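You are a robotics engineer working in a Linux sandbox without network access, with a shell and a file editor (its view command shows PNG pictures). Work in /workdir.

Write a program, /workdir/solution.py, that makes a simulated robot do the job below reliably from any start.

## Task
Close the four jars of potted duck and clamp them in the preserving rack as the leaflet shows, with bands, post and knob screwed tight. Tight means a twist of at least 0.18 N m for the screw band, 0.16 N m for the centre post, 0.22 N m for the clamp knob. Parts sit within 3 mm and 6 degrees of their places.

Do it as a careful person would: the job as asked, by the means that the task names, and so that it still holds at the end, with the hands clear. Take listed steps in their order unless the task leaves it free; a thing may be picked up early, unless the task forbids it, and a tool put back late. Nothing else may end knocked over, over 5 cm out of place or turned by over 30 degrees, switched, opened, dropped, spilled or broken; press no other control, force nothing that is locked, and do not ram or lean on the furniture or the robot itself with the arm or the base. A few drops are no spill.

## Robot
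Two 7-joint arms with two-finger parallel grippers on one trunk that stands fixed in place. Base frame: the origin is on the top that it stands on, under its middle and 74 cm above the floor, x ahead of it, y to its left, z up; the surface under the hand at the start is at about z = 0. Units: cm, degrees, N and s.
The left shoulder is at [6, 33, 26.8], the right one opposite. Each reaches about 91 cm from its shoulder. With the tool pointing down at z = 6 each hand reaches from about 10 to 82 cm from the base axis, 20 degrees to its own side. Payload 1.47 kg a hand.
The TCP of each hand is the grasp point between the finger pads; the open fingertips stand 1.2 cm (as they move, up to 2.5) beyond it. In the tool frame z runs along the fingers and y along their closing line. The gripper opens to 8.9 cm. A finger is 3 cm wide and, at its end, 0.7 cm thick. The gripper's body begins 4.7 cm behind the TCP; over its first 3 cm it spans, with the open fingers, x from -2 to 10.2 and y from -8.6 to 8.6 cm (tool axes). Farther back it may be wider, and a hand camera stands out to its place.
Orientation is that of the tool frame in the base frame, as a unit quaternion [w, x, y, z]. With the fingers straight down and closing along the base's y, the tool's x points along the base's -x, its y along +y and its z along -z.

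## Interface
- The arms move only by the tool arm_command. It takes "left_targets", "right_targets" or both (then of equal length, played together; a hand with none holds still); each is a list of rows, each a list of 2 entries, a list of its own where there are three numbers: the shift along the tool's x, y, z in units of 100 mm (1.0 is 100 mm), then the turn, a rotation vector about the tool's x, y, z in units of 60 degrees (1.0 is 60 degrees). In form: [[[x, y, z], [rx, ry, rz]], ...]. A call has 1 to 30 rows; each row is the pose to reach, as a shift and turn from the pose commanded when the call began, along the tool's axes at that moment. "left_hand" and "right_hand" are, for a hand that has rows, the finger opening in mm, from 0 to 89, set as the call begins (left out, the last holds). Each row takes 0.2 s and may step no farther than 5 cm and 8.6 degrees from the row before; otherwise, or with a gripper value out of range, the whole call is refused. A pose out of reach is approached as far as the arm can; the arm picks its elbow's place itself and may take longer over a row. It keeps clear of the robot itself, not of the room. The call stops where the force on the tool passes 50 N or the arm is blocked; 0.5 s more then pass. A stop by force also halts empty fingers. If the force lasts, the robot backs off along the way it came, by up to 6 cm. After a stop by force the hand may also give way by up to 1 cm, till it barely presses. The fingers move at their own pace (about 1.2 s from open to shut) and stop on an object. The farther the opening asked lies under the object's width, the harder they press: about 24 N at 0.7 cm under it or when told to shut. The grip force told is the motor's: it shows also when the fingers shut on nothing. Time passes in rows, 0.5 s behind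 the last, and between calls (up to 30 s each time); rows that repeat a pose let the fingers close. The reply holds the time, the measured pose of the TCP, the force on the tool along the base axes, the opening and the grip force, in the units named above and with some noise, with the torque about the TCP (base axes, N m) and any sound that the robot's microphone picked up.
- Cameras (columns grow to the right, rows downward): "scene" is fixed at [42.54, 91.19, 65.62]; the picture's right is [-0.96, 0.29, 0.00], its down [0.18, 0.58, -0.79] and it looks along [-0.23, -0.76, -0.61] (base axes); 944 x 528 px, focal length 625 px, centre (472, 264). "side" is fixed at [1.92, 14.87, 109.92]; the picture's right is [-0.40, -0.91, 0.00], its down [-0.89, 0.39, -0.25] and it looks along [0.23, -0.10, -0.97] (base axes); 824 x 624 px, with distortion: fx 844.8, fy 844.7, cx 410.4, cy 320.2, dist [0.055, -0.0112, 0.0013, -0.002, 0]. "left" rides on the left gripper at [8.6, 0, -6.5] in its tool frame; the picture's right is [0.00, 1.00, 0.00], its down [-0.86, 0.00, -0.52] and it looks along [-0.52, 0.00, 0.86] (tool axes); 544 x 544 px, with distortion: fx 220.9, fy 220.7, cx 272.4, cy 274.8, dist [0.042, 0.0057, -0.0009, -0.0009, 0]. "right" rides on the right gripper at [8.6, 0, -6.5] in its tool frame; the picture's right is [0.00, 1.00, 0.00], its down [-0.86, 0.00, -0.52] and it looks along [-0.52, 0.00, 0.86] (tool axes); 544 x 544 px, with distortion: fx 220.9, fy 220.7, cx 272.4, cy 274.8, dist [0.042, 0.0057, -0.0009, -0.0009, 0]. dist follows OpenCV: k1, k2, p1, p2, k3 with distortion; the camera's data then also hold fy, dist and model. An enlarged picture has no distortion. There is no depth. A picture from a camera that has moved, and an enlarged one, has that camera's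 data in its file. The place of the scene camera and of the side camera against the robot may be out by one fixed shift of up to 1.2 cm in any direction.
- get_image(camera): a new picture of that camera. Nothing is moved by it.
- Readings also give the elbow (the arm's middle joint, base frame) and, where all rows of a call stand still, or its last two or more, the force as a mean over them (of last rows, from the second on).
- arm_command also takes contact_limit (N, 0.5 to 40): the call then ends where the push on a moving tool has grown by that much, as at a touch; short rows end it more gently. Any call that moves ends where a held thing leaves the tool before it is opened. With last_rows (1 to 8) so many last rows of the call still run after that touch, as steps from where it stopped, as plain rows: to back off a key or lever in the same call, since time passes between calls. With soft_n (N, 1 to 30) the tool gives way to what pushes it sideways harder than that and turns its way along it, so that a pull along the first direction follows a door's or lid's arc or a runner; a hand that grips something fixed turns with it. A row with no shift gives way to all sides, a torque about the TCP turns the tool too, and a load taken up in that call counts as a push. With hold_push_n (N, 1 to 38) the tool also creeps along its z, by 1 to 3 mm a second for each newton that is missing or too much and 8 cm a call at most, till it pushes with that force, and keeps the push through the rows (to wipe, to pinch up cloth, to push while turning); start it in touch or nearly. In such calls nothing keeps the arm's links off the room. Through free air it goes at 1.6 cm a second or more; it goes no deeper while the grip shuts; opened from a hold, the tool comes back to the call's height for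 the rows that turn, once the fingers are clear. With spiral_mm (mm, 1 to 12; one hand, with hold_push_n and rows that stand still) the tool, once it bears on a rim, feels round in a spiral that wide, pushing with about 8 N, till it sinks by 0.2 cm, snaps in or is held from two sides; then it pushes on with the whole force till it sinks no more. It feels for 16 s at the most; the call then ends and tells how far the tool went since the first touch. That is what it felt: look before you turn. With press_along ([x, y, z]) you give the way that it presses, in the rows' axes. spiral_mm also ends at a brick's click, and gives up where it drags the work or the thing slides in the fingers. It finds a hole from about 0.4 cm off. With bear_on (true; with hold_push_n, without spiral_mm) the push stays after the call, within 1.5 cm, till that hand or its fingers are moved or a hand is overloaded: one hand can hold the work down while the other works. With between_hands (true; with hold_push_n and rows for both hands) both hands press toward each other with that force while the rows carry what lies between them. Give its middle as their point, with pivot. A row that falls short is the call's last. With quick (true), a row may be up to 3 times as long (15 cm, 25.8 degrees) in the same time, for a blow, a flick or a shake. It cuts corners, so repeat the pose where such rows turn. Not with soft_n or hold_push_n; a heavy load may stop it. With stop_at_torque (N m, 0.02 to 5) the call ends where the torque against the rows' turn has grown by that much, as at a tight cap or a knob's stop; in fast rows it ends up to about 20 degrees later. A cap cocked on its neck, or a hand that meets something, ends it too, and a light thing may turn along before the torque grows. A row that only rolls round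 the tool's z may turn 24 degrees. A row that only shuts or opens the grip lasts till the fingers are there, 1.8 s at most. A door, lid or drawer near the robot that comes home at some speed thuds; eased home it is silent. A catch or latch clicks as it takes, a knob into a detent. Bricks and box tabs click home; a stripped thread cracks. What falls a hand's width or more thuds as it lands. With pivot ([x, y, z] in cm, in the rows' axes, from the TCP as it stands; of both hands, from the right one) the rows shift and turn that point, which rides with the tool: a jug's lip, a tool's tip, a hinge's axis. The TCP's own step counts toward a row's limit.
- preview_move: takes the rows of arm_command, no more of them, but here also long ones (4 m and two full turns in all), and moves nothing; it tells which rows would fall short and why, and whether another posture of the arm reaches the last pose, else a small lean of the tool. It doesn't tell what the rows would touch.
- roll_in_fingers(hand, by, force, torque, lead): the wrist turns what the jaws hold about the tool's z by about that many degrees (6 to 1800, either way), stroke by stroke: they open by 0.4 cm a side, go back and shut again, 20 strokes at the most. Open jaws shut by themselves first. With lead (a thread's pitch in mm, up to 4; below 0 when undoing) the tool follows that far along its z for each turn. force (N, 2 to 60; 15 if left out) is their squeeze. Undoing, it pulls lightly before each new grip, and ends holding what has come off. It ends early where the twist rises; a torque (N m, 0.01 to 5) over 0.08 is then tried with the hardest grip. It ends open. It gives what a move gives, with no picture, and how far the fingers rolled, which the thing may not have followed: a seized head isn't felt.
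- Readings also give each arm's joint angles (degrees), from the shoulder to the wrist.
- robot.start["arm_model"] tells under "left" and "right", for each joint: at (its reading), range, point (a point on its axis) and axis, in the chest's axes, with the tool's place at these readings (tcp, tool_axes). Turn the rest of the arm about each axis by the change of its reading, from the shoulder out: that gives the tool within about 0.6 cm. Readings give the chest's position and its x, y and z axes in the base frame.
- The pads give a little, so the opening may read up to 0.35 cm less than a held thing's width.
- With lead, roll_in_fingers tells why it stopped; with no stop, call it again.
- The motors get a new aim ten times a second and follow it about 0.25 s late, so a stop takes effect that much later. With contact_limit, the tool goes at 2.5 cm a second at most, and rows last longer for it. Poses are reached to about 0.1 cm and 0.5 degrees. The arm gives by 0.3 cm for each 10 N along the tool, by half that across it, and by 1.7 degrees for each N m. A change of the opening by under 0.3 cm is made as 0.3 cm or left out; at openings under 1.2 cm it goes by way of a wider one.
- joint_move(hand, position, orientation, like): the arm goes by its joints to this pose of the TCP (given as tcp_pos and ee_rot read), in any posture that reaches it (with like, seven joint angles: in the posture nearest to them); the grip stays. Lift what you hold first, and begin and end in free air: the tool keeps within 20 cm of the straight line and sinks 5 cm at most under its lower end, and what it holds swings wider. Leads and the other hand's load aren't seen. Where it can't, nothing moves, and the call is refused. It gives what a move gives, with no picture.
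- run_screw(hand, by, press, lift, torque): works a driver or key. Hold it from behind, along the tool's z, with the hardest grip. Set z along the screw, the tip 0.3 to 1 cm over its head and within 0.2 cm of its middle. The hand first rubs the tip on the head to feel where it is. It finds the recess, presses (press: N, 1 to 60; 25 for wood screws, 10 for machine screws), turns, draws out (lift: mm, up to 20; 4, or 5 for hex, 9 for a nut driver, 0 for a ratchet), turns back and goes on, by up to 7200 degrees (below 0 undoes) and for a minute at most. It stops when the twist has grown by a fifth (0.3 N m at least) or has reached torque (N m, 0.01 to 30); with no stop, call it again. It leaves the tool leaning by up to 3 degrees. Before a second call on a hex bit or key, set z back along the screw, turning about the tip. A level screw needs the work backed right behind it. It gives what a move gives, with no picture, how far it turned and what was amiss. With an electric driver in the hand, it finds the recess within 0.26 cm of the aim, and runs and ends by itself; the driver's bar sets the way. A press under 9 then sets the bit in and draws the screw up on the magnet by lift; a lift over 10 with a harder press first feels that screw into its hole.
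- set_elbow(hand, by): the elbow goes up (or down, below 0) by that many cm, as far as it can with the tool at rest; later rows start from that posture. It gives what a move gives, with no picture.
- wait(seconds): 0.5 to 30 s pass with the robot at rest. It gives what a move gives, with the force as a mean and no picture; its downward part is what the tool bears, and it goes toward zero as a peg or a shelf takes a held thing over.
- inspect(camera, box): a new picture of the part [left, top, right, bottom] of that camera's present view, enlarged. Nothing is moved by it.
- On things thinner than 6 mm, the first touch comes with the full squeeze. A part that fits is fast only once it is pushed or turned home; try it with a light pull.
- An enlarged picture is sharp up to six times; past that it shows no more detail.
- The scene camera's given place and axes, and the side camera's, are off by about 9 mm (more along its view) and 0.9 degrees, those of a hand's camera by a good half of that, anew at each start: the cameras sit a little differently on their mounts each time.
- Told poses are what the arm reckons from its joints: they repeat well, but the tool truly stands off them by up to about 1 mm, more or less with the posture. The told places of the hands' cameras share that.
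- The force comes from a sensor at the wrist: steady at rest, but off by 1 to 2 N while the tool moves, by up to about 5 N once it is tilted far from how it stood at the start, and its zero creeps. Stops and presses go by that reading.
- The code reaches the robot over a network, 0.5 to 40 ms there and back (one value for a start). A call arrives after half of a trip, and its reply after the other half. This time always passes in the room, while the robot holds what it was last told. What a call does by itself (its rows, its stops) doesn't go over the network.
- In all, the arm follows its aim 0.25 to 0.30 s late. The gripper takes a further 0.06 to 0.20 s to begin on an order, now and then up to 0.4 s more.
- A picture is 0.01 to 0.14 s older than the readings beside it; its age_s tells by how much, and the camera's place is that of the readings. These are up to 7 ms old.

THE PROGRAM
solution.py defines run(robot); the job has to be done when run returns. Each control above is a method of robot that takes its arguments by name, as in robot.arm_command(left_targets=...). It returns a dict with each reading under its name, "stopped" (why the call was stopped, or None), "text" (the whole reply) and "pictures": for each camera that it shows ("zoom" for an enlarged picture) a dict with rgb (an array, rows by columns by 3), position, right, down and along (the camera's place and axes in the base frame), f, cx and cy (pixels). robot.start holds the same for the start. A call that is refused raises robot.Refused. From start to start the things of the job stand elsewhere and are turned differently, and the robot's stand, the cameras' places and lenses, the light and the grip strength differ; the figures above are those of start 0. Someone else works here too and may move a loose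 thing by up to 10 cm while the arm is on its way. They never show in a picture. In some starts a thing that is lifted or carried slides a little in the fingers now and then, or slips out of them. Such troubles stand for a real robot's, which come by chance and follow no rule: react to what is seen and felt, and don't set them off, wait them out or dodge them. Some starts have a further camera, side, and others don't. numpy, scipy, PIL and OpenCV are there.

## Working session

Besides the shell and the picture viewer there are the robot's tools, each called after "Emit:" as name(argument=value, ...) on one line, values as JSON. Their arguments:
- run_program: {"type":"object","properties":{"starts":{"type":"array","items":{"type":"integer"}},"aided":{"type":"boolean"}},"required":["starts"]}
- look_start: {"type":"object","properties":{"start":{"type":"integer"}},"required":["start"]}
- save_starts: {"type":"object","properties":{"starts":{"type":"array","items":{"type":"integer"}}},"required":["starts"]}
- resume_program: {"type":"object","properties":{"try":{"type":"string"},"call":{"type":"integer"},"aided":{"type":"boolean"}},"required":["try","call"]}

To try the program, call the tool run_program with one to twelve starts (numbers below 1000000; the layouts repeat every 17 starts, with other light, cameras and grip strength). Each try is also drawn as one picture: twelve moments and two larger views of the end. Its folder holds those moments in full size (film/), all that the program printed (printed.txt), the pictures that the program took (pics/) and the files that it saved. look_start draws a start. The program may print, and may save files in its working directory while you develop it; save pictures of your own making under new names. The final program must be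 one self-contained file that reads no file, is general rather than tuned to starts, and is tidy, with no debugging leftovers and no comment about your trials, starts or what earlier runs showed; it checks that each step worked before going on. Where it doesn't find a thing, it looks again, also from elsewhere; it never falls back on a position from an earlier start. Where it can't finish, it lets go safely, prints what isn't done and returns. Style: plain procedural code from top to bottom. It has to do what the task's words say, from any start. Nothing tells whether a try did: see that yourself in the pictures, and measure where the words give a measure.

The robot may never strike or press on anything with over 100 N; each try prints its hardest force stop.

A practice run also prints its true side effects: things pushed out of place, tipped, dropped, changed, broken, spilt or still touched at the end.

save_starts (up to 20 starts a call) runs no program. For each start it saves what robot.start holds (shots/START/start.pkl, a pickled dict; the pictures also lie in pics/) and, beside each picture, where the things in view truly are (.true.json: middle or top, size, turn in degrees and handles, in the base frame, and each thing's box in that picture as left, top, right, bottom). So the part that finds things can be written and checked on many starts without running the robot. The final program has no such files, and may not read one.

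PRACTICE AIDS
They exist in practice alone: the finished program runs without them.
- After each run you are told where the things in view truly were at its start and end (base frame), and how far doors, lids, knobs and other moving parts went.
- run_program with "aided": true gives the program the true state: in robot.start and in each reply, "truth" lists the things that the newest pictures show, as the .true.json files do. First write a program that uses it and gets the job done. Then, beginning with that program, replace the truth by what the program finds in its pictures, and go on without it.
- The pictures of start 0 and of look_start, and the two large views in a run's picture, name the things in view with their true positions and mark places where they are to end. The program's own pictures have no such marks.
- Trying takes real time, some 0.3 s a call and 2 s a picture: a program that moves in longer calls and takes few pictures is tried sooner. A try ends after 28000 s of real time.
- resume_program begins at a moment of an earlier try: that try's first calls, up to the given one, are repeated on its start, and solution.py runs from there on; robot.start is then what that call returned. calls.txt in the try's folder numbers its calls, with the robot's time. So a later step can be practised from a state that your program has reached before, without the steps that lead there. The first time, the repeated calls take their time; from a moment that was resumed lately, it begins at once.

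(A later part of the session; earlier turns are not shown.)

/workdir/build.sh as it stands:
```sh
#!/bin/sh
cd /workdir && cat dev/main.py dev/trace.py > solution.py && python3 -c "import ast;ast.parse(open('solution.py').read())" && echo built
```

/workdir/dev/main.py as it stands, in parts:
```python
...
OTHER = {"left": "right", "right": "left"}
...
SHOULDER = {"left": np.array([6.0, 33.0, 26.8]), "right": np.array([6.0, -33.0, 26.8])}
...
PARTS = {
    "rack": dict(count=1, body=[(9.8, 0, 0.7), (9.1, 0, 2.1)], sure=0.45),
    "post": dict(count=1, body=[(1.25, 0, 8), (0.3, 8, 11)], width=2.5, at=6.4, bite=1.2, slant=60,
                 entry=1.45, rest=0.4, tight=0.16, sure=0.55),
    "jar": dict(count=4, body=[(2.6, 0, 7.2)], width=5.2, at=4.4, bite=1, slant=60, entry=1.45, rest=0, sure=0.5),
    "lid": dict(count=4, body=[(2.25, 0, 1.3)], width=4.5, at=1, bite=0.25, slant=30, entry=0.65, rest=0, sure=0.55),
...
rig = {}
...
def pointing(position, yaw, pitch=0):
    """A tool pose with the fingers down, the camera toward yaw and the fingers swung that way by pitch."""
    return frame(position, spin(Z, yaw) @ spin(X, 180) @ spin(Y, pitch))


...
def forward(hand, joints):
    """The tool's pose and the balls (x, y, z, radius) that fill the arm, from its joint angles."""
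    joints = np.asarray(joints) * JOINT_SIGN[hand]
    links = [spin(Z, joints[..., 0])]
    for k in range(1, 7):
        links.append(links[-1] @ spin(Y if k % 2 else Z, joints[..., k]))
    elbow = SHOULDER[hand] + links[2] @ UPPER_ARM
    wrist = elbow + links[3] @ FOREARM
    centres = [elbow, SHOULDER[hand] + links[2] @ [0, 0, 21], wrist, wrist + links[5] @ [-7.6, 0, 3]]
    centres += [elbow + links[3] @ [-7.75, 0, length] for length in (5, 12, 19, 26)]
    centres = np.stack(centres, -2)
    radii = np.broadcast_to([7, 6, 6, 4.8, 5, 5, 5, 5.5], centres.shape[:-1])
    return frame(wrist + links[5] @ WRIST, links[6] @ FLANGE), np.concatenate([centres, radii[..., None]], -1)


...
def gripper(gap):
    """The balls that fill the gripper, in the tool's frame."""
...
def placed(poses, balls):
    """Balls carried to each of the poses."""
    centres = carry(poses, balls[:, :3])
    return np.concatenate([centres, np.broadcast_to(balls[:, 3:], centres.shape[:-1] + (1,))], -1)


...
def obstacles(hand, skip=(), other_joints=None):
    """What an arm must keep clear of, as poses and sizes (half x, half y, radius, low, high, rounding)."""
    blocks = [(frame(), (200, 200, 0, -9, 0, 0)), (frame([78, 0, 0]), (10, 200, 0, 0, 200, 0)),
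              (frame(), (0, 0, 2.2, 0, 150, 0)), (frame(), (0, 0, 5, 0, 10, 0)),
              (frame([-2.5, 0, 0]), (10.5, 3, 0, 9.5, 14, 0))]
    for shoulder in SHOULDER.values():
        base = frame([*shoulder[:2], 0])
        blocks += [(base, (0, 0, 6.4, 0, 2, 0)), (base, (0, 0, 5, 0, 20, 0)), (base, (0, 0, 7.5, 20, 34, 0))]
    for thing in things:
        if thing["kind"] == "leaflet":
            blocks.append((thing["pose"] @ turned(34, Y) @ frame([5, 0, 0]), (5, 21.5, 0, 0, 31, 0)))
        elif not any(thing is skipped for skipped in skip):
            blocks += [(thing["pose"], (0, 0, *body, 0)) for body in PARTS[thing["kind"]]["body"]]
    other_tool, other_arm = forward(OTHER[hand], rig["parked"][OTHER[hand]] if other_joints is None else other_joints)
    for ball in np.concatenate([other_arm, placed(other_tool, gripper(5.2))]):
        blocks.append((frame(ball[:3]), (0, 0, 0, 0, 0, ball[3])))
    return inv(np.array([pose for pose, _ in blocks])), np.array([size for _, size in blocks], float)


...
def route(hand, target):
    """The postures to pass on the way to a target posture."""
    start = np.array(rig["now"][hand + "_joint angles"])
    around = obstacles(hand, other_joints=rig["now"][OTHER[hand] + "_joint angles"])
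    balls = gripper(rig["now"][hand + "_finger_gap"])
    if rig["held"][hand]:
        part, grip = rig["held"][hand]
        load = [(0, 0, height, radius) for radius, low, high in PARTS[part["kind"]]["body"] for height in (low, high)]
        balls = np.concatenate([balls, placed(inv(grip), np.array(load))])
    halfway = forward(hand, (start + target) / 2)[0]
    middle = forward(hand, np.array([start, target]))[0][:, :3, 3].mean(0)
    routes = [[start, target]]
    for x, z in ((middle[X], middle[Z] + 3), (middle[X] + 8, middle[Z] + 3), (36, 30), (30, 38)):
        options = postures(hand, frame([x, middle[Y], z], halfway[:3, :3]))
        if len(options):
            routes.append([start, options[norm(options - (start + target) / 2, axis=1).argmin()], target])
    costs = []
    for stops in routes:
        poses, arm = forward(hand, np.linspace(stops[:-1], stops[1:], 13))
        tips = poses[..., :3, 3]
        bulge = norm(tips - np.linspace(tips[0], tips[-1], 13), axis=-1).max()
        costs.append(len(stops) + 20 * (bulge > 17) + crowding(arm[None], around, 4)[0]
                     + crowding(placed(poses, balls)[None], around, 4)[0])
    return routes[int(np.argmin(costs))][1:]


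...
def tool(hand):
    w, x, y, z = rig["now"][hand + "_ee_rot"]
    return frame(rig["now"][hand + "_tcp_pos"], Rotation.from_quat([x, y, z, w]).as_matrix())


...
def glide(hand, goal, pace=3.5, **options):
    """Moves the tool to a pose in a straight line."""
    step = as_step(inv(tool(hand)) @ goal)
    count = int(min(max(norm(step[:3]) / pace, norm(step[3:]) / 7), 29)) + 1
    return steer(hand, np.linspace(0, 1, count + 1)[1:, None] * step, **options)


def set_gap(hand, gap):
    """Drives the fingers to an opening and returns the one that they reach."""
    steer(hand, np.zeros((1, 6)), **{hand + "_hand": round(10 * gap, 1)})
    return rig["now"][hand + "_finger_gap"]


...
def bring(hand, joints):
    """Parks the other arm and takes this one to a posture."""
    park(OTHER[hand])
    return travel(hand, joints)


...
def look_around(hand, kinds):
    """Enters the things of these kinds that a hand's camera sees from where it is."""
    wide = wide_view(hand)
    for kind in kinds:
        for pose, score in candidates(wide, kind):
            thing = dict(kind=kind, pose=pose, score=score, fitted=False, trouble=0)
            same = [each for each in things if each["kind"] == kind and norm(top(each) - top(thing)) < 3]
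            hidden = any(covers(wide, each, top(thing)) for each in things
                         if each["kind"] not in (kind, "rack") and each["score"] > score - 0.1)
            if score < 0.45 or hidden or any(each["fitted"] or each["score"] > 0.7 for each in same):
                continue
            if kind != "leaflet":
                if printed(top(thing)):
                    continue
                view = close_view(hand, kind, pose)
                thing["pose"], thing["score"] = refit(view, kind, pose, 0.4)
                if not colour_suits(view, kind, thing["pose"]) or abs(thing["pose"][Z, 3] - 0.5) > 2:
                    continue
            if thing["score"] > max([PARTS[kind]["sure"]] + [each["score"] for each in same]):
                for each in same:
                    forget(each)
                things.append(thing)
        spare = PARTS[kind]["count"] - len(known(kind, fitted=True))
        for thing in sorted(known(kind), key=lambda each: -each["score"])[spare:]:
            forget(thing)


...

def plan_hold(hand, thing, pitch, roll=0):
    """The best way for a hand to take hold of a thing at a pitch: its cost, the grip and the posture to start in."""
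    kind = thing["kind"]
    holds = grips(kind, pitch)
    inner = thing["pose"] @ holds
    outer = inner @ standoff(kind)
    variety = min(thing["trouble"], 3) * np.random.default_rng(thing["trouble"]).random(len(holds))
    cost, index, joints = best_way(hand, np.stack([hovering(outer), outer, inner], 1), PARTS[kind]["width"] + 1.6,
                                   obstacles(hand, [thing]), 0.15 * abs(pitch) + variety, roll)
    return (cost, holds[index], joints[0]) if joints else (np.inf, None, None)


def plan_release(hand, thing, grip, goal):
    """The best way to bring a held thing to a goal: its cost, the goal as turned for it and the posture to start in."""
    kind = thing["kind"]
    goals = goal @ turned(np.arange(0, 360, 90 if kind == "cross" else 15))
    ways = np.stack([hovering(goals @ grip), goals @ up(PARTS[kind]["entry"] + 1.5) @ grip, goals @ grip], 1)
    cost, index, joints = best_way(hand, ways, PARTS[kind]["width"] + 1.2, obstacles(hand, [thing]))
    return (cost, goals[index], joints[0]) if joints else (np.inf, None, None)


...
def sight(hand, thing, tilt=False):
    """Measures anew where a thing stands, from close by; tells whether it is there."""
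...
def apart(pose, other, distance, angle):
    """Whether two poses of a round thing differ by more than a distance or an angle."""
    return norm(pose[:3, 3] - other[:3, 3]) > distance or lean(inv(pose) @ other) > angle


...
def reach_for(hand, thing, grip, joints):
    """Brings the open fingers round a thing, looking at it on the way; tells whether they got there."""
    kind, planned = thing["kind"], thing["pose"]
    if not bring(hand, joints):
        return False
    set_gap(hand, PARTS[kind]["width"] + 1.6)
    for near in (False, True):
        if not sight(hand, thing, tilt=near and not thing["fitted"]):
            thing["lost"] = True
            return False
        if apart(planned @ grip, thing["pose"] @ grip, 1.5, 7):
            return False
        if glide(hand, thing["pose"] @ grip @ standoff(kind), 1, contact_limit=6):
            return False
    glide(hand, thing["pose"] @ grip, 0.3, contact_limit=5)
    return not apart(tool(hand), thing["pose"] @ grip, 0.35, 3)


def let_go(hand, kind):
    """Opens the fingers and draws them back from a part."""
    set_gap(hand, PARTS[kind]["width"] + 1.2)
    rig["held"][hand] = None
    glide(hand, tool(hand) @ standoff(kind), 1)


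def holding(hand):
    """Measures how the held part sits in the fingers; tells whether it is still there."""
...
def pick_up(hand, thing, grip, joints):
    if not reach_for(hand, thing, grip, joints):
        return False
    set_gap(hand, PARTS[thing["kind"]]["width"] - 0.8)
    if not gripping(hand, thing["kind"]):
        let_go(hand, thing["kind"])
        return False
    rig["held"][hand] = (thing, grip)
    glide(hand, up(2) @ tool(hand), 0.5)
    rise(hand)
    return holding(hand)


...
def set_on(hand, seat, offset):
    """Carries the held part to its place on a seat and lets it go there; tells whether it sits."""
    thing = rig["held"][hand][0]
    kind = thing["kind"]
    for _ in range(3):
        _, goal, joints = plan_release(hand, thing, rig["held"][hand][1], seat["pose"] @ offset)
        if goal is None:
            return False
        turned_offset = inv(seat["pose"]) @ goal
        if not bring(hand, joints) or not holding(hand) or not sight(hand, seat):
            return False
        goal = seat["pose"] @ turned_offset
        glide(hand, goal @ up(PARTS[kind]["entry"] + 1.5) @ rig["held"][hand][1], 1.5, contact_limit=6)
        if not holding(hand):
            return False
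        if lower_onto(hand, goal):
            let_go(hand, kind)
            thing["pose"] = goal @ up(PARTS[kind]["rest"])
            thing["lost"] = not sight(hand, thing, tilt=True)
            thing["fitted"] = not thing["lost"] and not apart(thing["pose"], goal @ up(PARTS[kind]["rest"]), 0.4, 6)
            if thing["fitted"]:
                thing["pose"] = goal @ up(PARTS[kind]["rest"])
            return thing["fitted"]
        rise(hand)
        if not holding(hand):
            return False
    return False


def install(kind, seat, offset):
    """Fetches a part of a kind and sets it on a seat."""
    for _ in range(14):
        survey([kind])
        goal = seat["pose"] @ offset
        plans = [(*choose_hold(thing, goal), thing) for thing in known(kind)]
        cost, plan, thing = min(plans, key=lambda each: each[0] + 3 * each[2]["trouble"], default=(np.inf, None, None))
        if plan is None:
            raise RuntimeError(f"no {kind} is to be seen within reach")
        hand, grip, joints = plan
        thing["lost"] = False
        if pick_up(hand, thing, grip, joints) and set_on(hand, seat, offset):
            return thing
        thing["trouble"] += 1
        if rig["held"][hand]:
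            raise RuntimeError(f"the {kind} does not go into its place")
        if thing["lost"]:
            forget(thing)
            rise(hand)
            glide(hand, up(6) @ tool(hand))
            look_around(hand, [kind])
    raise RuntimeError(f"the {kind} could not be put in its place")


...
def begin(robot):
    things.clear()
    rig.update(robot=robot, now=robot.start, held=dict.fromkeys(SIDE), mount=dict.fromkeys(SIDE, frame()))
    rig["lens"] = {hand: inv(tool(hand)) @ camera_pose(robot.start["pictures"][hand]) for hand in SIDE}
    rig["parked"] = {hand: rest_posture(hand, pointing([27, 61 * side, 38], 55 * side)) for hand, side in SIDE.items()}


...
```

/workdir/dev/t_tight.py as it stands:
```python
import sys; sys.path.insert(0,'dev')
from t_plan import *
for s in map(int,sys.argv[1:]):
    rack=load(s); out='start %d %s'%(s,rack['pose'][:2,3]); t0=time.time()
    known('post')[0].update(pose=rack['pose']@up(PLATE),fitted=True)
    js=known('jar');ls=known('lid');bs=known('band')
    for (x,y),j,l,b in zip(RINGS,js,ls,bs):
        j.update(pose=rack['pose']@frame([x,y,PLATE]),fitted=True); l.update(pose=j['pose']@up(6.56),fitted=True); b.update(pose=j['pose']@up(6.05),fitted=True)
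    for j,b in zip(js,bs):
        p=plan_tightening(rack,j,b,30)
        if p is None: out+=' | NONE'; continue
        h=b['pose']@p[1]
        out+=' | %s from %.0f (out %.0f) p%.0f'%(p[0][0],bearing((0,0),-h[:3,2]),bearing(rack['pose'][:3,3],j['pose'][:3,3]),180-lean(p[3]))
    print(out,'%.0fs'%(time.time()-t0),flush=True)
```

View /workdir/v/m.png

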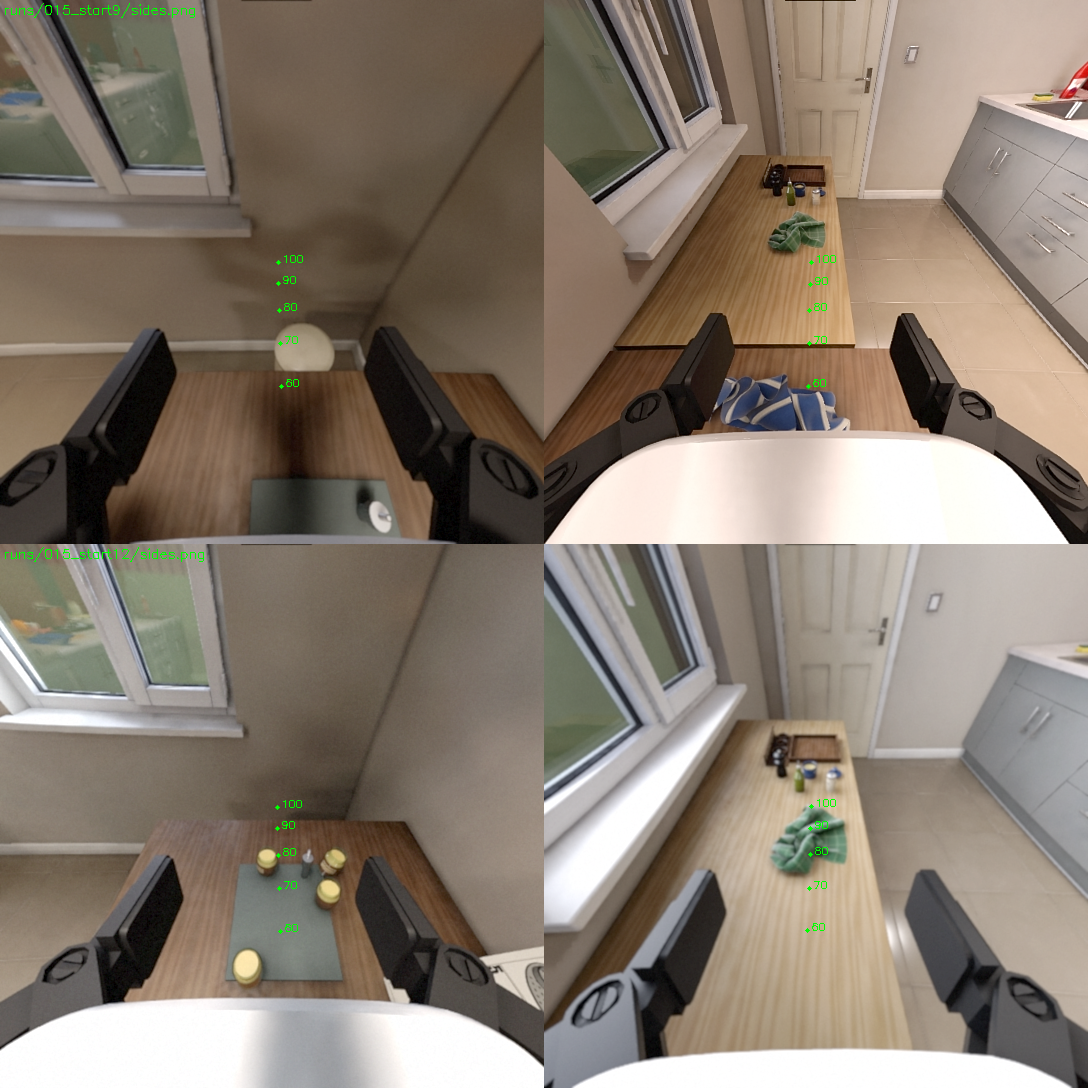

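```bash
cd /workdir && python3 - <<'EOF'
s=open('dev/main.py').read()
def rep(a,b,n=1):
    global s
    assert s.count(a)>=1,a
    s=s.replace(a,b)
rep('pointing([27, 61 * side, 38], 55 * side)','pointing([28, 74 * side, 36], 62 * side)')
rep('''    centres = [elbow, SHOULDER[hand] + links[2] @ [0, 0, 21], wrist, wrist + links[5] @ [-7.6, 0, 3]]
''','''    centres = [elbow, SHOULDER[hand] + links[2] @ [0, 0, 21], SHOULDER[hand] + links[2] @ [0, 0, 12],
               wrist, wrist + links[5] @ [-7.6, 0, 3]]
''')
rep('[7, 6, 6, 4.8, 5, 5, 5, 5.5]','[7, 6, 6, 6, 4.8, 5, 5, 5, 5.5]')
rep('np.concatenate([other_arm, placed(other_tool, gripper(5.2))])','np.concatenate([other_arm + (0, 0, 0, 1.5), placed(other_tool, gripper(5.2))])')
rep('fitted=False, trouble=0)','fitted=False, failures=[])')
rep('''def plan_hold(hand, thing, pitch, roll=0):''','''def shunned(hand, thing, poses):
    """A cost for tool poses that are like those in which a hand has failed with a thing."""
    cost = np.zeros(len(poses))
    for failed in [pose for each, pose in thing["failures"] if each == hand]:
        angles = Rotation.from_matrix((inv(failed) @ poses)[:, :3, :3]).magnitude()
        cost += 1.5 + 5 * np.exp(-(angles / 0.6) ** 2)
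    return cost


def fail(hand, thing, pose):
    thing["failures"].append((hand, pose))
    return False


def plan_hold(hand, thing, pitch, roll=0):''')
rep('''    variety = min(thing["trouble"], 3) * np.random.default_rng(thing["trouble"]).random(len(holds))
''','')
rep('0.15 * abs(pitch) + variety, roll)','0.15 * abs(pitch) + shunned(hand, thing, inner), roll)')
rep('''PARTS[kind]["width"] + 1.2, obstacles(hand, [thing]))''','''PARTS[kind]["width"] + 1.2, obstacles(hand, [thing]),
                                   shunned(hand, thing, ways[:, -1]))''')
rep('''    if not bring(hand, joints):
        return False
    set_gap(hand, PARTS[kind]["width"] + 1.6)''','''    if not bring(hand, joints):
        return fail(hand, thing, planned @ grip)
    set_gap(hand, PARTS[kind]["width"] + 1.6)''')
rep('''contact_limit=6):
            return False
    glide(hand, thing["pose"] @ grip, 0.3, contact_limit=5)
    return not apart(tool(hand), thing["pose"] @ grip, 0.35, 3)''','''contact_limit=6):
            return fail(hand, thing, planned @ grip)
    glide(hand, thing["pose"] @ grip, 0.3, contact_limit=5)
    return not apart(tool(hand), thing["pose"] @ grip, 0.35, 3) or fail(hand, thing, planned @ grip)''')
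rep('''        let_go(hand, thing["kind"])
        return False
    rig["held"]''','''        let_go(hand, thing["kind"])
        return fail(hand, thing, tool(hand))
    rig["held"]''')
rep('''        if not bring(hand, joints) or not holding(hand) or not sight(hand, seat):
            return False
''','''        if not bring(hand, joints):
            fail(hand, thing, goal @ rig["held"][hand][1])
            continue
        if not holding(hand) or not sight(hand, seat):
            return False
''')
rep('each[0] + 3 * each[2]["trouble"]','each[0]')
rep('''        thing["trouble"] += 1
        if rig["held"]''','''        if rig["held"]''')
rep('''        thing["trouble"] += 1
''','')
open('dev/main.py','w').write(s)
EOF
sed -i 's/trouble=0/failures=[]/g' dev/t_plan.py; grep -n trouble dev/main.py; ./build.sh; OMP_NUM_THREADS=1 timeout 250 python3 -u dev/t_tight.py 0 2 7 12
```

```text
1072:    except (RuntimeError, robot.Refused) as trouble:
1073:        print("Not done:", trouble)
built
start 0 [31.8 17. ] | NONE | NONE | NONE | NONE 1s
start 2 [34.3  7.8] | NONE | NONE | NONE | NONE 1s
start 7 [40.2 23.7] | NONE | NONE | NONE | NONE 1s
start 12 [31. 36.] | NONE | NONE | NONE | NONE 1s
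```

Emit:
run_program(starts=[0,1,2,3])

```text
start 0: the program ran to its end; ended at 34 s after 28 calls; force stops 0; side effects: none; picture: runs/016_start0/film.png
truly, at the start (base frame, cm): preserving rack middle [31.8, 17.0, 1.0], turned -80.0 degrees; potted duck jar middle [19.6, 44.8, 4.5], turned -24.0 degrees; glass lid middle [15.9, -2.9, 0.8], turned -113.0 degrees; potted duck jar middle [23.8, 35.9, 4.5], turned 32.0 degrees; glass lid middle [1.3, -19.5, 0.7], turned 138.0 degrees; potted duck jar middle [35.7, 37.2, 4.5], turned 81.0 degrees; glass lid middle [21.2, -16.6, 1.6], turned -90.0 degrees; potted duck jar middle [20.3, 53.6, 4.5], turned 46.0 degrees; glass lid middle [13.0, -14.0, 0.7], turned 157.0 degrees; hold-down cross middle [38.8, -6.0, 1.8], turned -90.0 degrees; screw band middle [28.2, -1.0, 2.0], turned 90.0 degrees; screw band middle [28.2, -8.8, 2.0], turned 90.0 degrees; screw band middle [28.9, -21.0, 2.0], turned -159.0 degrees; screw band middle [40.0, -29.0, 1.7], turned -127.0 degrees; centre post middle [35.4, 53.7, 6.4], turned 84.0 degrees; clamp knob middle [27.4, -29.3, 1.1], turned -120.0 degrees
truly, at the end (base frame, cm): preserving rack middle [31.8, 17.0, 1.0], turned -80.0 degrees; potted duck jar middle [19.6, 44.8, 4.5], turned -24.0 degrees; glass lid middle [15.9, -2.9, 0.8], turned -113.0 degrees; potted duck jar middle [23.8, 35.9, 4.5], turned 32.0 degrees; glass lid middle [1.3, -19.5, 0.7], turned 138.0 degrees; potted duck jar middle [35.7, 37.2, 4.5], turned 81.0 degrees; glass lid middle [21.2, -16.6, 1.6], turned -90.0 degrees; potted duck jar middle [20.3, 53.6, 4.5], turned 46.0 degrees; glass lid middle [13.0, -14.0, 0.7], turned 157.0 degrees; hold-down cross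 middle [38.8, -6.0, 1.8], turned -90.0 degrees; screw band middle [28.2, -1.0, 2.0], turned 90.0 degrees; screw band middle [28.2, -8.8, 2.0], turned 90.0 degrees; screw band middle [28.9, -21.0, 2.0], turned -159.0 degrees; screw band middle [40.0, -29.0, 1.7], turned -127.0 degrees; centre post middle [35.4, 53.7, 6.4], turned 84.0 degrees; clamp knob middle [27.4, -29.3, 1.1], turned -120.0 degrees
--------------------------------------------------------------------------------------------------------------------------------------------------------------------------------------------------------------------------------------------------------------------------------------------------------------------------------------------------------------------------------------------------------------------------------------------------------------------------------------------------------------------------------------------------------------------------------------------------------------------------------------------------------------------------------------------------------------------------------------------------------------------------------------------------------------------------------------------------------------------------------------------------------------------------------------------------------------------------------------------------------------------------------------------------------------------------------------------------------------------------------------------------------------------------------------------------------------------------------------------------------------------------------------------------------------------------------------------------------------------------------------------------------------------------------------------------------------------------------------------------------------------------------------------------------------------------------------------------------------------------------------------------------------------------------------------------------------------------------------------------------------------------------------------------------------------------------------------------------------------------------------------------------------------------------------------------------------------------------------------------------------------------------------------------------------------------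-------------------------------------------------------------------------------------------------------------------------------------------------------------------------------------------------------------------------------------------------------------------------------------------------------------------------------------------------------------------------------------------------------------------------------------------------------------------------------------------------------------------------

start 1: the program ran to its end; ended at 33 s after 28 calls; force stops 0; side effects: none; picture: runs/016_start1/film.png
truly, at the start (base frame, cm): preserving rack middle [35.6, 20.1, 1.0], turned -85.0 degrees; potted duck jar middle [30.6, 62.7, 4.1], turned 48.0 degrees; glass lid middle [17.2, -4.4, 0.7], turned -97.0 degrees; potted duck jar middle [23.4, 53.3, 4.5], turned -132.0 degrees; glass lid middle [31.6, -17.4, 1.6], turned -113.0 degrees; potted duck jar middle [22.2, 39.2, 4.5], turned -40.0 degrees; glass lid middle [14.0, 2.8, 0.7], turned -146.0 degrees; potted duck jar middle [30.7, 50.5, 4.5], turned 176.0 degrees; glass lid middle [6.6, -18.8, 0.7], turned 147.0 degrees; hold-down cross middle [44.3, -1.3, 1.8], turned -90.0 degrees; screw band middle [39.8, -24.0, 1.8], turned -152.0 degrees; screw band middle [33.7, -4.1, 2.0], turned 90.0 degrees; screw band middle [40.0, -13.8, 2.0], turned -93.0 degrees; screw band middle [50.3, -24.1, 1.6], turned 163.0 degrees; centre post middle [40.4, 55.7, 6.4], turned 82.0 degrees; clamp knob middle [48.0, -14.5, 2.0], turned 117.0 degrees
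truly, at the end (base frame, cm): preserving rack middle [35.6, 20.1, 1.0], turned -85.0 degrees; potted duck jar middle [30.6, 62.7, 4.1], turned 48.0 degrees; glass lid middle [17.2, -4.4, 0.7], turned -97.0 degrees; potted duck jar middle [23.4, 53.3, 4.5], turned -132.0 degrees; glass lid middle [31.6, -17.4, 1.6], turned -113.0 degrees; potted duck jar middle [22.2, 39.2, 4.5], turned -40.0 degrees; glass lid middle [14.0, 2.8, 0.7], turned -146.0 degrees; potted duck jar middle [30.7, 50.5, 4.5], turned 176.0 degrees; glass lid middle [6.6, -18.8, 0.7], turned 147.0 degrees; hold-down cross middle [44.3, -1.3, 1.8], turned -90.0 degrees; screw band middle [39.8, -24.0, 1.8], turned -152.0 degrees; screw band middle [33.7, -4.1, 2.0], turned 90.0 degrees; screw band middle [40.0, -13.8, 2.0], turned -93.0 degrees; screw band middle [50.3, -24.1, 1.6], turned 163.0 degrees; centre post middle [40.4, 55.7, 6.4], turned 82.0 degrees; clamp knob middle [48.0, -14.5, 2.0], turned 117.0 degrees
---------------------------------------------------------------------------------------------------------------------------------------------------------------------------------------------------------------------------------------------------------------------------------------------------------------------------------------------------------------------------------------------------------------------------------------------------------------------------------------------------------------------------------------------------------------------------------------------------------------------------------------------------------------------------------------------------------------------------------------------------------------------------------------------------------------------------------------------------------------------------------------------------------------------------------------------------------------------------------------------------------------------------------------------------------------------------------------------------------------------------------------------------------------------------------------------------------------------------------------------------------------------------------------------------------------------------------------------------------------------------------------------------------------------------------------------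------------------------------------------------------------------------------------------------------------------------------------------------------------------------------------------------------------------------------------------------------------------------------------------------------------------------------------------------------------------------------------------------------------------------------------------------------------------------------------------------------------------------------------------------------------------------------------------------------------------------------------------------------------------------------------------------------------------------------------------------------------------------------------------------------------------------------------------------------------------------------------------------------------------------------------------------------------------------------------------------------------------------------------------------------------------------------------------------------------------------------------------------------

start 2: the program ran to its end; ended at 32 s after 25 calls; force stops 0; side effects: none; picture: runs/016_start2/film.png
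truly, at the start (base frame, cm): preserving rack middle [34.3, 7.8, 1.0], turned -87.0 degrees; potted duck jar middle [23.0, 42.7, 4.5], turned -66.0 degrees; glass lid middle [13.5, -15.7, 0.7], turned -152.0 degrees; potted duck jar middle [37.1, 23.6, 4.5], turned -157.0 degrees; glass lid middle [26.2, -18.8, 1.6], turned -90.0 degrees; potted duck jar middle [41.1, 36.6, 4.5], turned -40.0 degrees; glass lid middle [31.4, -33.7, 1.6], turned 26.0 degrees; potted duck jar middle [20.6, 34.4, 4.2], turned -153.0 degrees; glass lid middle [17.3, -23.6, 0.7], turned 2.0 degrees; hold-down cross middle [43.8, -16.0, 1.8], turned -90.0 degrees; screw band middle [32.0, -8.7, 2.0], turned -71.0 degrees; screw band middle [33.2, -18.8, 2.0], turned 90.0 degrees; screw band middle [42.3, -28.8, 2.0], turned 37.0 degrees; screw band middle [40.9, -37.4, 2.0], turned -71.0 degrees; centre post middle [38.5, 44.0, 6.4], turned 93.0 degrees; clamp knob middle [49.8, -34.5, 2.0], turned -101.0 degrees
truly, at the end (base frame, cm): preserving rack middle [34.3, 7.8, 1.0], turned -87.0 degrees; potted duck jar middle [23.0, 42.7, 4.5], turned -66.0 degrees; glass lid middle [13.5, -15.7, 0.7], turned -152.0 degrees; potted duck jar middle [37.1, 23.6, 4.5], turned -157.0 degrees; glass lid middle [26.2, -18.8, 1.6], turned -90.0 degrees; potted duck jar middle [41.1, 36.6, 4.5], turned -40.0 degrees; glass lid middle [31.4, -33.7, 1.6], turned 26.0 degrees; potted duck jar middle [20.6, 34.4, 4.2], turned -153.0 degrees; glass lid middle [17.3, -23.6, 0.7], turned 2.0 degrees; hold-down cross middle [43.8, -16.0, 1.8], turned -90.0 degrees; screw band middle [32.0, -8.7, 2.0], turned -71.0 degrees; screw band middle [33.2, -18.8, 2.0], turned 90.0 degrees; screw band middle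 [42.3, -28.8, 2.0], turned 37.0 degrees; screw band middle [40.9, -37.4, 2.0], turned -71.0 degrees; centre post middle [38.5, 44.0, 6.4], turned 93.0 degrees; clamp knob middle [49.8, -34.5, 2.0], turned -101.0 degrees
-------------------------------------------------------------------------------------------------------------------------------------------------------------------------------------------------------------------------------------------------------------------------------------------------------------------------------------------------------------------------------------------------------------------------------------------------------------------------------------------------------------------------------------------------------------------------------------------------------------------------------------------------------------------------------------------------------------------------------------------------------------------------------------------------------------------------------------------------------------------------------------------------------------------------------------------------------------------------------------------------------------------------------------------------------------------------------------------------------------------------------------------------------------------------------------------------------------------------------------------------------------------------------------------------------------------------------------------------------------------------------------------------------------------------------------------------------------------------------------------------------------------------------------------------------------------------------------------------------------------------------------------------------------------------------------------------------------------------------------------------------------------------------------------------------------------------------------------------------------------------------------------------------------------------------------------------------------------------------------------------------------------------------------------------------------------------------------------------------------------------------------------------------------------------------------------------------------------------------------------------------------------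--------------------------------------------------------------------------------------------------------------------------------------------------------------------------------------------------------------------------------------------------------------------------------------------------------------------------------

start 3: the program ran to its end; ended at 34 s after 28 calls; force stops 0; side effects: none; picture: runs/016_start3/film.png
truly, at the start (base frame, cm): preserving rack middle [39.5, 10.3, 1.0], turned -90.0 degrees; potted duck jar middle [23.8, 40.3, 4.5], turned -37.0 degrees; glass lid middle [26.2, -6.0, 1.6], turned -90.0 degrees; potted duck jar middle [34.3, 36.3, 4.5], turned -134.0 degrees; glass lid middle [15.6, -4.7, 0.7], turned 48.0 degrees; potted duck jar middle [45.6, 36.2, 4.1], turned 70.0 degrees; glass lid middle [23.2, -21.9, 1.6], turned 93.0 degrees; potted duck jar middle [41.7, 26.9, 4.5], turned -32.0 degrees; glass lid middle [8.9, -14.1, 0.7], turned -125.0 degrees; hold-down cross middle [43.8, -11.0, 1.8], turned -90.0 degrees; screw band middle [33.2, -6.0, 2.0], turned 90.0 degrees; screw band middle [30.6, -32.2, 2.0], turned 55.0 degrees; screw band middle [33.2, -21.6, 2.0], turned 90.0 degrees; screw band middle [40.9, -30.7, 2.0], turned 34.0 degrees; centre post middle [37.5, 46.8, 6.4], turned 97.0 degrees; clamp knob middle [52.0, -30.1, 1.1], turned 62.0 degrees
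truly, at the end (base frame, cm): preserving rack middle [39.5, 10.3, 1.0], turned -90.0 degrees; potted duck jar middle [23.8, 40.3, 4.5], turned -37.0 degrees; glass lid middle [26.2, -6.0, 1.6], turned -90.0 degrees; potted duck jar middle [34.3, 36.3, 4.5], turned -134.0 degrees; glass lid middle [15.6, -4.7, 0.7], turned 48.0 degrees; potted duck jar middle [45.6, 36.2, 4.1], turned 70.0 degrees; glass lid middle [23.2, -21.9, 1.6], turned 93.0 degrees; potted duck jar middle [41.7, 26.9, 4.5], turned -32.0 degrees; glass lid middle [8.9, -14.1, 0.7], turned -125.0 degrees; hold-down cross middle [43.8, -11.0, 1.8], turned -90.0 degrees; screw band middle [33.2, -6.0, 2.0], turned 90.0 degrees; screw band middle [30.6, -32.2, 2.0], turned 55.0 degrees; screw band middle [33.2, -21.6, 2.0], turned 90.0 degrees; screw band middle [40.9, -30.7, 2.0], turned 34.0 degrees; centre post middle [37.5, 46.8, 6.4], turned 97.0 degrees; clamp knob middle [52.0, -30.1, 1.1], turned 62.0 degrees
---------------------------------------------------------------------------------------------------------------------------------------------------------------------------------------------------------------------------------------------------------------------------------------------------------------------------------------------------------------------------------------------------------------------------------------------------------------------------------------------------------------------------------------------------------------------------------------------------------------------------------------------------------------------------------------------------------------------------------------------------------------------------------------------------------------------------------------------------------------------------------------------------------------------------------------------------------------------------------------------------------------------------------------------------------------------------------------------------------------------------------------------------------------------------------------------------------------------------------------------------------------------------------------------------------------------------------------------------------------------------------------------------------------------------------------------------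------------------------------------------------------------------------------------------------------------------------------------------------------------------------------------------------------------------------------------------------------------------------------------------------------------------------------------------------------------------------------------------------------------------------------------------------------------------------------------------------------------------------------------------------------------------------------------------------------------------------------------------------------------------------------------------------------------------------------------------------------------------------------------------------------------------------------------------------------------------------------------------------------------------------------------------------------------------------------------------------------------------------------------------------------------------------------------------------------------------------------------------------
```

```bash
cd /workdir && python3 - <<'EOF'
s=open('dev/main.py').read()
def rep(a,b,n=1):
    global s
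    assert s.count(a)>=1,a
    s=s.replace(a,b)
rep('''    centres = [elbow, SHOULDER[hand] + links[2] @ [0, 0, 21], SHOULDER[hand] + links[2] @ [0, 0, 12],
               wrist, wrist + links[5] @ [-7.6, 0, 3]]
''','''    centres = [elbow, SHOULDER[hand] + links[2] @ [0, 0, 21], wrist, wrist + links[5] @ [-7.6, 0, 3]]
''')
rep('[7, 6, 6, 6, 4.8, 5, 5, 5, 5.5]','[7, 6, 6, 4.8, 5, 5, 5, 5.5]')
rep('''    for ball in np.concatenate([other_arm + (0, 0, 0, 1.5), placed(other_tool, gripper(5.2))]):''',
'''    other_arm = np.r_[other_arm, [(other_arm[1] + np.r_[SHOULDER[OTHER[hand]], 7]) / 2]] + (0, 0, 0, 1.5)
    for ball in np.r_[other_arm, placed(other_tool, gripper(5.2))]:''')
open('dev/main.py','w').write(s)
EOF
./build.sh; OMP_NUM_THREADS=1 timeout 250 python3 -u dev/t_tight.py 0 2 7 12;  OMP_NUM_THREADS=1 timeout 300 python3 -u dev/t_plan.py 0 | cut -c1-250
```

```text
built
start 0 [31.8 17. ] | r from -65 (out -35) p0 | l from 95 (out 55) p0 | l from 95 (out 145) p0 | r from -85 (out -125) p0 1s
start 2 [34.3  7.8] | r from -82 (out -42) p0 | l from 88 (out 48) p0 | r from 168 (out 138) p0 | r from -92 (out -132) p0 1s
start 7 [40.2 23.7] | r from -143 (out -133) p0 | r from -73 (out -43) p0 | l from 87 (out 47) p15 | l from 107 (out 137) p0 2s
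start 12 [31. 36.] | r from -64 (out -44) p0 | l from 86 (out 46) p30 | l from 116 (out 136) p30 | r from -124 (out -134) p15 1s
start 0 [31.8 17. ] 17
  post[35.4 53.7] l c0 p0 1s; turn ['0', '0'];  jar[35.7 37.2] l c0 p0 7s;  jar[23.8 35.9] r c2 p10 6s;  jar[20.3 53.6] l c3 p10 7s;  jar[19.6 44.8] l c5 p20 3s;
  lid[ 21.2 -16.6] l c3 p0 14s;  lid[15.9 -2.9] l c4 p0 13s;  lid[ 13. -14.] l c6 p10 16s;  lid[  1.3 -19.5] l c10 p10 8s;
  band[ 28.9 -21. ] l c3 p0 7s; turn ['2', '2'];  band[28.2 -1. ] r c3 p0 4s; turn ['2', '2'];  band[28.2 -8.8] r c3 p0 5s; turn ['6', '2'];  band[ 40. -29.] r c5 p10 4s; turn ['2', '2'];
  cross[38.8 -6. ] l c2 p0 0s;  knob[ 27.4 -29.3] l c2 p0 1s; turn ['0', '0'];
```

Emit:
run_program(starts=[0,1,2,3])

```text
start 0: the program ran to its end; ended at 1675 s after 748 calls; force stops 0; side effects: none; picture: runs/017_start0/film.png
truly, at the start (base frame, cm): preserving rack middle [31.8, 17.0, 1.0], turned -80.0 degrees; potted duck jar middle [19.6, 44.8, 4.5], turned -24.0 degrees; glass lid middle [15.9, -2.9, 0.8], turned -113.0 degrees; potted duck jar middle [23.8, 35.9, 4.5], turned 32.0 degrees; glass lid middle [1.3, -19.5, 0.7], turned 138.0 degrees; potted duck jar middle [35.7, 37.2, 4.5], turned 81.0 degrees; glass lid middle [21.2, -16.6, 1.6], turned -90.0 degrees; potted duck jar middle [20.3, 53.6, 4.5], turned 46.0 degrees; glass lid middle [13.0, -14.0, 0.7], turned 157.0 degrees; hold-down cross middle [38.8, -6.0, 1.8], turned -90.0 degrees; screw band middle [28.2, -1.0, 2.0], turned 90.0 degrees; screw band middle [28.2, -8.8, 2.0], turned 90.0 degrees; screw band middle [28.9, -21.0, 2.0], turned -159.0 degrees; screw band middle [40.0, -29.0, 1.7], turned -127.0 degrees; centre post middle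 [35.4, 53.7, 6.4], turned 84.0 degrees; clamp knob middle [27.4, -29.3, 1.1], turned -120.0 degrees
truly, at the end (base frame, cm): preserving rack middle [31.7, 17.0, 1.0], turned -80.0 degrees; potted duck jar middle [36.8, 13.6, 4.3], turned 150.0 degrees; glass lid middle [26.6, 20.4, 7.9], turned 126.0 degrees; potted duck jar middle [26.7, 20.4, 4.3], turned -147.0 degrees; glass lid middle [36.7, 13.6, 7.9], turned 27.0 degrees; potted duck jar middle [35.3, 22.0, 4.3], turned 2.0 degrees; glass lid middle [35.3, 21.9, 7.9], turned -92.0 degrees; potted duck jar middle [28.3, 12.0, 4.3], turned 136.0 degrees; glass lid middle [28.3, 11.9, 7.9], turned 113.0 degrees; hold-down cross middle [31.8, 16.9, 9.7], turned 41.0 degrees; screw band middle [26.7, 20.4, 7.8], turned -93.0 degrees; screw band middle [28.3, 12.0, 7.8], turned -79.0 degrees; screw band middle [35.2, 22.0, 7.8], turned -77.0 degrees; screw band middle [36.8, 13.6, 7.8], turned 89.0 degrees; centre post middle [31.7, 17.0, 6.2], turned -49.0 degrees; clamp knob middle [31.7, 17.0, 11.6], turned -58.0 degrees
------------------------------------------------------------------------------------------------------------------------------------------------------------------------------------------------------------------------------------------------------------------------------------------------------------------------------------------------------------------------------------------------------------------------------------------------------------------------------------------------------------------------------------------------------------------------------------------------------------------------------------------------------------------------------------------------------------------------------------------------------------------------------------------------------------------------------------------------------------------------------------------------------------------------------------------------------------------------------------------------------------------------------------------------------------------------------------------------------------------------------------------------------------------------------------------------------------------------------------------------------------------------------------------------------------------------------------------------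---------------------------------------------------------------------------------------------------------------------------------------------------------------------------------------------------------------------------------------------------------------------------------------------------------------------------------------------------------------------------------------------------------------------------------------------------------------------------------------------------------------------------------------------------------------------------------------------------------------------------------------------------------------------------------------------------------------------------------------------------------------------------------------------------------------------------------------------------------------------------------------------------------------------------------------------------------------------------------------------------------------------------------------------------------------------------------------------------------------------------------------------------------------------------------------------------------------------------------------------------

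start 1: the program ran to its end; ended at 1677 s after 775 calls; force stops 0; side effects: none; picture: runs/017_start1/film.png
truly, at the start (base frame, cm): preserving rack middle [35.6, 20.1, 1.0], turned -85.0 degrees; potted duck jar middle [30.6, 62.7, 4.1], turned 48.0 degrees; glass lid middle [17.2, -4.4, 0.7], turned -97.0 degrees; potted duck jar middle [23.4, 53.3, 4.5], turned -132.0 degrees; glass lid middle [31.6, -17.4, 1.6], turned -113.0 degrees; potted duck jar middle [22.2, 39.2, 4.5], turned -40.0 degrees; glass lid middle [14.0, 2.8, 0.7], turned -146.0 degrees; potted duck jar middle [30.7, 50.5, 4.5], turned 176.0 degrees; glass lid middle [6.6, -18.8, 0.7], turned 147.0 degrees; hold-down cross middle [44.3, -1.3, 1.8], turned -90.0 degrees; screw band middle [39.8, -24.0, 1.8], turned -152.0 degrees; screw band middle [33.7, -4.1, 2.0], turned 90.0 degrees; screw band middle [40.0, -13.8, 2.0], turned -93.0 degrees; screw band middle [50.3, -24.1, 1.6], turned 163.0 degrees; centre post middle [40.4, 55.7, 6.4], turned 82.0 degrees; clamp knob middle [48.0, -14.5, 2.0], turned 117.0 degrees
truly, at the end (base frame, cm): preserving rack middle [35.6, 20.1, 1.0], turned -86.0 degrees; potted duck jar middle [31.0, 24.2, 4.3], turned -22.0 degrees; glass lid middle [30.9, 24.2, 7.9], turned -4.0 degrees; potted duck jar middle [31.5, 15.7, 4.3], turned -172.0 degrees; glass lid middle [39.6, 24.8, 7.9], turned -61.0 degrees; potted duck jar middle [40.0, 16.2, 4.3], turned -110.0 degrees; glass lid middle [31.6, 15.7, 7.9], turned 26.0 degrees; potted duck jar middle [39.5, 24.8, 4.3], turned 168.0 degrees; glass lid middle [39.9, 16.2, 7.9], turned -163.0 degrees; hold-down cross middle [35.5, 20.1, 9.7], turned 63.0 degrees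; screw band middle [40.0, 16.2, 7.8], turned 87.0 degrees; screw band middle [31.0, 24.2, 7.8], turned 31.0 degrees; screw band middle [39.5, 24.8, 7.8], turned -121.0 degrees; screw band middle [31.5, 15.7, 7.8], turned -109.0 degrees; centre post middle [35.6, 20.1, 6.2], turned -30.0 degrees; clamp knob middle [35.6, 20.1, 11.6], turned -110.0 degrees
--------------------------------------------------------------------------------------------------------------------------------------------------------------------------------------------------------------------------------------------------------------------------------------------------------------------------------------------------------------------------------------------------------------------------------------------------------------------------------------------------------------------------------------------------------------------------------------------------------------------------------------------------------------------------------------------------------------------------------------------------------------------------------------------------------------------------------------------------------------------------------------------------------------------------------------------------------------------------------------------------------------------------------------------------------------------------------------------------------------------------------------------------------------------------------------------------------------------------------------------------------------------------------------------------------------------------------------------------------------------------------------------------------------------------------------------------------------------------------------------------------------------------------------------------------------------------------------------------------------------------------------------------------------------------------------------------------------------------------------------------------------------------------------------------------------------------------------------------------------------------------------------------------------------------------------------------------------------------------------------------------------------------------------------------------------------------------------------------------------------------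-------------------------------------------------------------------------------------------------------------------------------------------------------------------------------------------------------------------------------------------------------------------------------------------------------------------------------------------------------------------------------------------------------------------------------------------------------------------------

start 2: the program ran to its end; ended at 1727 s after 767 calls; force stops 0; side effects: none; picture: runs/017_start2/film.png
truly, at the start (base frame, cm): preserving rack middle [34.3, 7.8, 1.0], turned -87.0 degrees; potted duck jar middle [23.0, 42.7, 4.5], turned -66.0 degrees; glass lid middle [13.5, -15.7, 0.7], turned -152.0 degrees; potted duck jar middle [37.1, 23.6, 4.5], turned -157.0 degrees; glass lid middle [26.2, -18.8, 1.6], turned -90.0 degrees; potted duck jar middle [41.1, 36.6, 4.5], turned -40.0 degrees; glass lid middle [31.4, -33.7, 1.6], turned 26.0 degrees; potted duck jar middle [20.6, 34.4, 4.2], turned -153.0 degrees; glass lid middle [17.3, -23.6, 0.7], turned 2.0 degrees; hold-down cross middle [43.8, -16.0, 1.8], turned -90.0 degrees; screw band middle [32.0, -8.7, 2.0], turned -71.0 degrees; screw band middle [33.2, -18.8, 2.0], turned 90.0 degrees; screw band middle [42.3, -28.8, 2.0], turned 37.0 degrees; screw band middle [40.9, -37.4, 2.0], turned -71.0 degrees; centre post middle [38.5, 44.0, 6.4], turned 93.0 degrees; clamp knob middle [49.8, -34.5, 2.0], turned -101.0 degrees
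truly, at the end (base frame, cm): preserving rack middle [34.4, 7.7, 1.0], turned -87.0 degrees; potted duck jar middle [30.3, 3.1, 4.3], turned 43.0 degrees; glass lid middle [29.8, 11.8, 7.9], turned -40.0 degrees; potted duck jar middle [38.4, 12.3, 4.3], turned 60.0 degrees; glass lid middle [38.3, 12.4, 7.9], turned -83.0 degrees; potted duck jar middle [29.7, 11.8, 4.3], turned -110.0 degrees; glass lid middle [30.4, 3.1, 7.9], turned -179.0 degrees; potted duck jar middle [39.0, 3.7, 4.3], turned 82.0 degrees; glass lid middle [39.0, 3.7, 7.9], turned -62.0 degrees; hold-down cross middle [34.3, 7.7, 9.5], turned 143.0 degrees; screw band middle [29.7, 11.8, 7.7], turned 79.0 degrees; screw band middle [38.4, 12.3, 7.7], turned -28.0 degrees; screw band middle [30.3, 3.1, 7.8], turned -52.0 degrees; screw band middle [39.0, 3.7, 7.7], turned 115.0 degrees; centre post middle [34.4, 7.7, 6.2], turned 142.0 degrees; clamp knob middle [34.4, 7.7, 11.5], turned 164.0 degrees
-------------------------------------------------------------------------------------------------------------------------------------------------------------------------------------------------------------------------------------------------------------------------------------------------------------------------------------------------------------------------------------------------------------------------------------------------------------------------------------------------------------------------------------------------------------------------------------------------------------------------------------------------------------------------------------------------------------------------------------------------------------------------------------------------------------------------------------------------------------------------------------------------------------------------------------------------------------------------------------------------------------------------------------------------------------------------------------------------------------------------------------------------------------------------------------------------------------------------------------------------------------------------------------------------------------------------------------------------------------------------------------------------------------------------------------------------------------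--------------------------------------------------------------------------------------------------------------------------------------------------------------------------------------------------------------------------------------------------------------------------------------------------------------------------------------------------------------------------------------------------------------------------------------------------------------------------------------------------------------------------------------------------------------------------------------------------------------------------------------------------------------------------------------------------------------------------------------------------------------------------------------------------------------------------------------------------------------------------------------------------------------------------------------------------------------------------------------------------------------------------------------------------------------------------------------------------------------------------------------

start 3: the program ran to its end; ended at 1698 s after 768 calls; force stops 0; side effects: none; picture: runs/017_start3/film.png
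truly, at the start (base frame, cm): preserving rack middle [39.5, 10.3, 1.0], turned -90.0 degrees; potted duck jar middle [23.8, 40.3, 4.5], turned -37.0 degrees; glass lid middle [26.2, -6.0, 1.6], turned -90.0 degrees; potted duck jar middle [34.3, 36.3, 4.5], turned -134.0 degrees; glass lid middle [15.6, -4.7, 0.7], turned 48.0 degrees; potted duck jar middle [45.6, 36.2, 4.1], turned 70.0 degrees; glass lid middle [23.2, -21.9, 1.6], turned 93.0 degrees; potted duck jar middle [41.7, 26.9, 4.5], turned -32.0 degrees; glass lid middle [8.9, -14.1, 0.7], turned -125.0 degrees; hold-down cross middle [43.8, -11.0, 1.8], turned -90.0 degrees; screw band middle [33.2, -6.0, 2.0], turned 90.0 degrees; screw band middle [30.6, -32.2, 2.0], turned 55.0 degrees; screw band middle [33.2, -21.6, 2.0], turned 90.0 degrees; screw band middle [40.9, -30.7, 2.0], turned 34.0 degrees; centre post middle [37.5, 46.8, 6.4], turned 97.0 degrees; clamp knob middle [52.0, -30.1, 1.1], turned 62.0 degrees
truly, at the end (base frame, cm): preserving rack middle [39.5, 10.3, 1.0], turned -91.0 degrees; potted duck jar middle [43.9, 6.0, 4.2], turned 176.0 degrees; glass lid middle [44.0, 14.6, 7.9], turned 34.0 degrees; potted duck jar middle [35.3, 6.1, 4.2], turned -119.0 degrees; glass lid middle [35.3, 6.1, 7.9], turned -54.0 degrees; potted duck jar middle [35.4, 14.7, 4.2], turned -5.0 degrees; glass lid middle [35.3, 14.7, 7.9], turned 4.0 degrees; potted duck jar middle [44.0, 14.6, 4.2], turned 107.0 degrees; glass lid middle [43.8, 6.0, 7.9], turned 135.0 degrees; hold-down cross middle [39.6, 10.3, 9.7], turned 14.0 degrees; screw band middle [35.3, 6.1, 7.7], turned -49.0 degrees; screw band middle [43.9, 6.0, 7.7], turned -82.0 degrees; screw band middle [35.4, 14.7, 7.7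], turned 85.0 degrees; screw band middle [44.0, 14.6, 7.7], turned 153.0 degrees; centre post middle [39.5, 10.3, 6.2], turned 112.0 degrees; clamp knob middle [39.5, 10.3, 11.6], turned 48.0 degrees
---------------------------------------------------------------------------------------------------------------------------------------------------------------------------------------------------------------------------------------------------------------------------------------------------------------------------------------------------------------------------------------------------------------------------------------------------------------------------------------------------------------------------------------------------------------------------------------------------------------------------------------------------------------------------------------------------------------------------------------------------------------------------------------------------------------------------------------------------------------------------------------------------------------------------------------------------------------------------------------------------------------------------------------------------------------------------------------------------------------------------------------------------------------------------------------------------------------------------------------------------------------------------------------------------------------------------------------------------------------------------------------------------------------------------------------------------------------------------------------------------------------------------------------------------------------------------------------------------------------------------------------------------------------------------------------------------------------------------------------------------------------------------------------------------------------------------------------------------------------------------------------------------------------------------------------------------------------------------------------------------------------------------------------------------------------------------------------------------------------------------------------------------------------------------------------------------------------------------------------------------------------------------------------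------------------------------------------------------------------------------------------------------------------------------------------------------------------------------------------------------------------------------------------------------------------------------------------------------------
```

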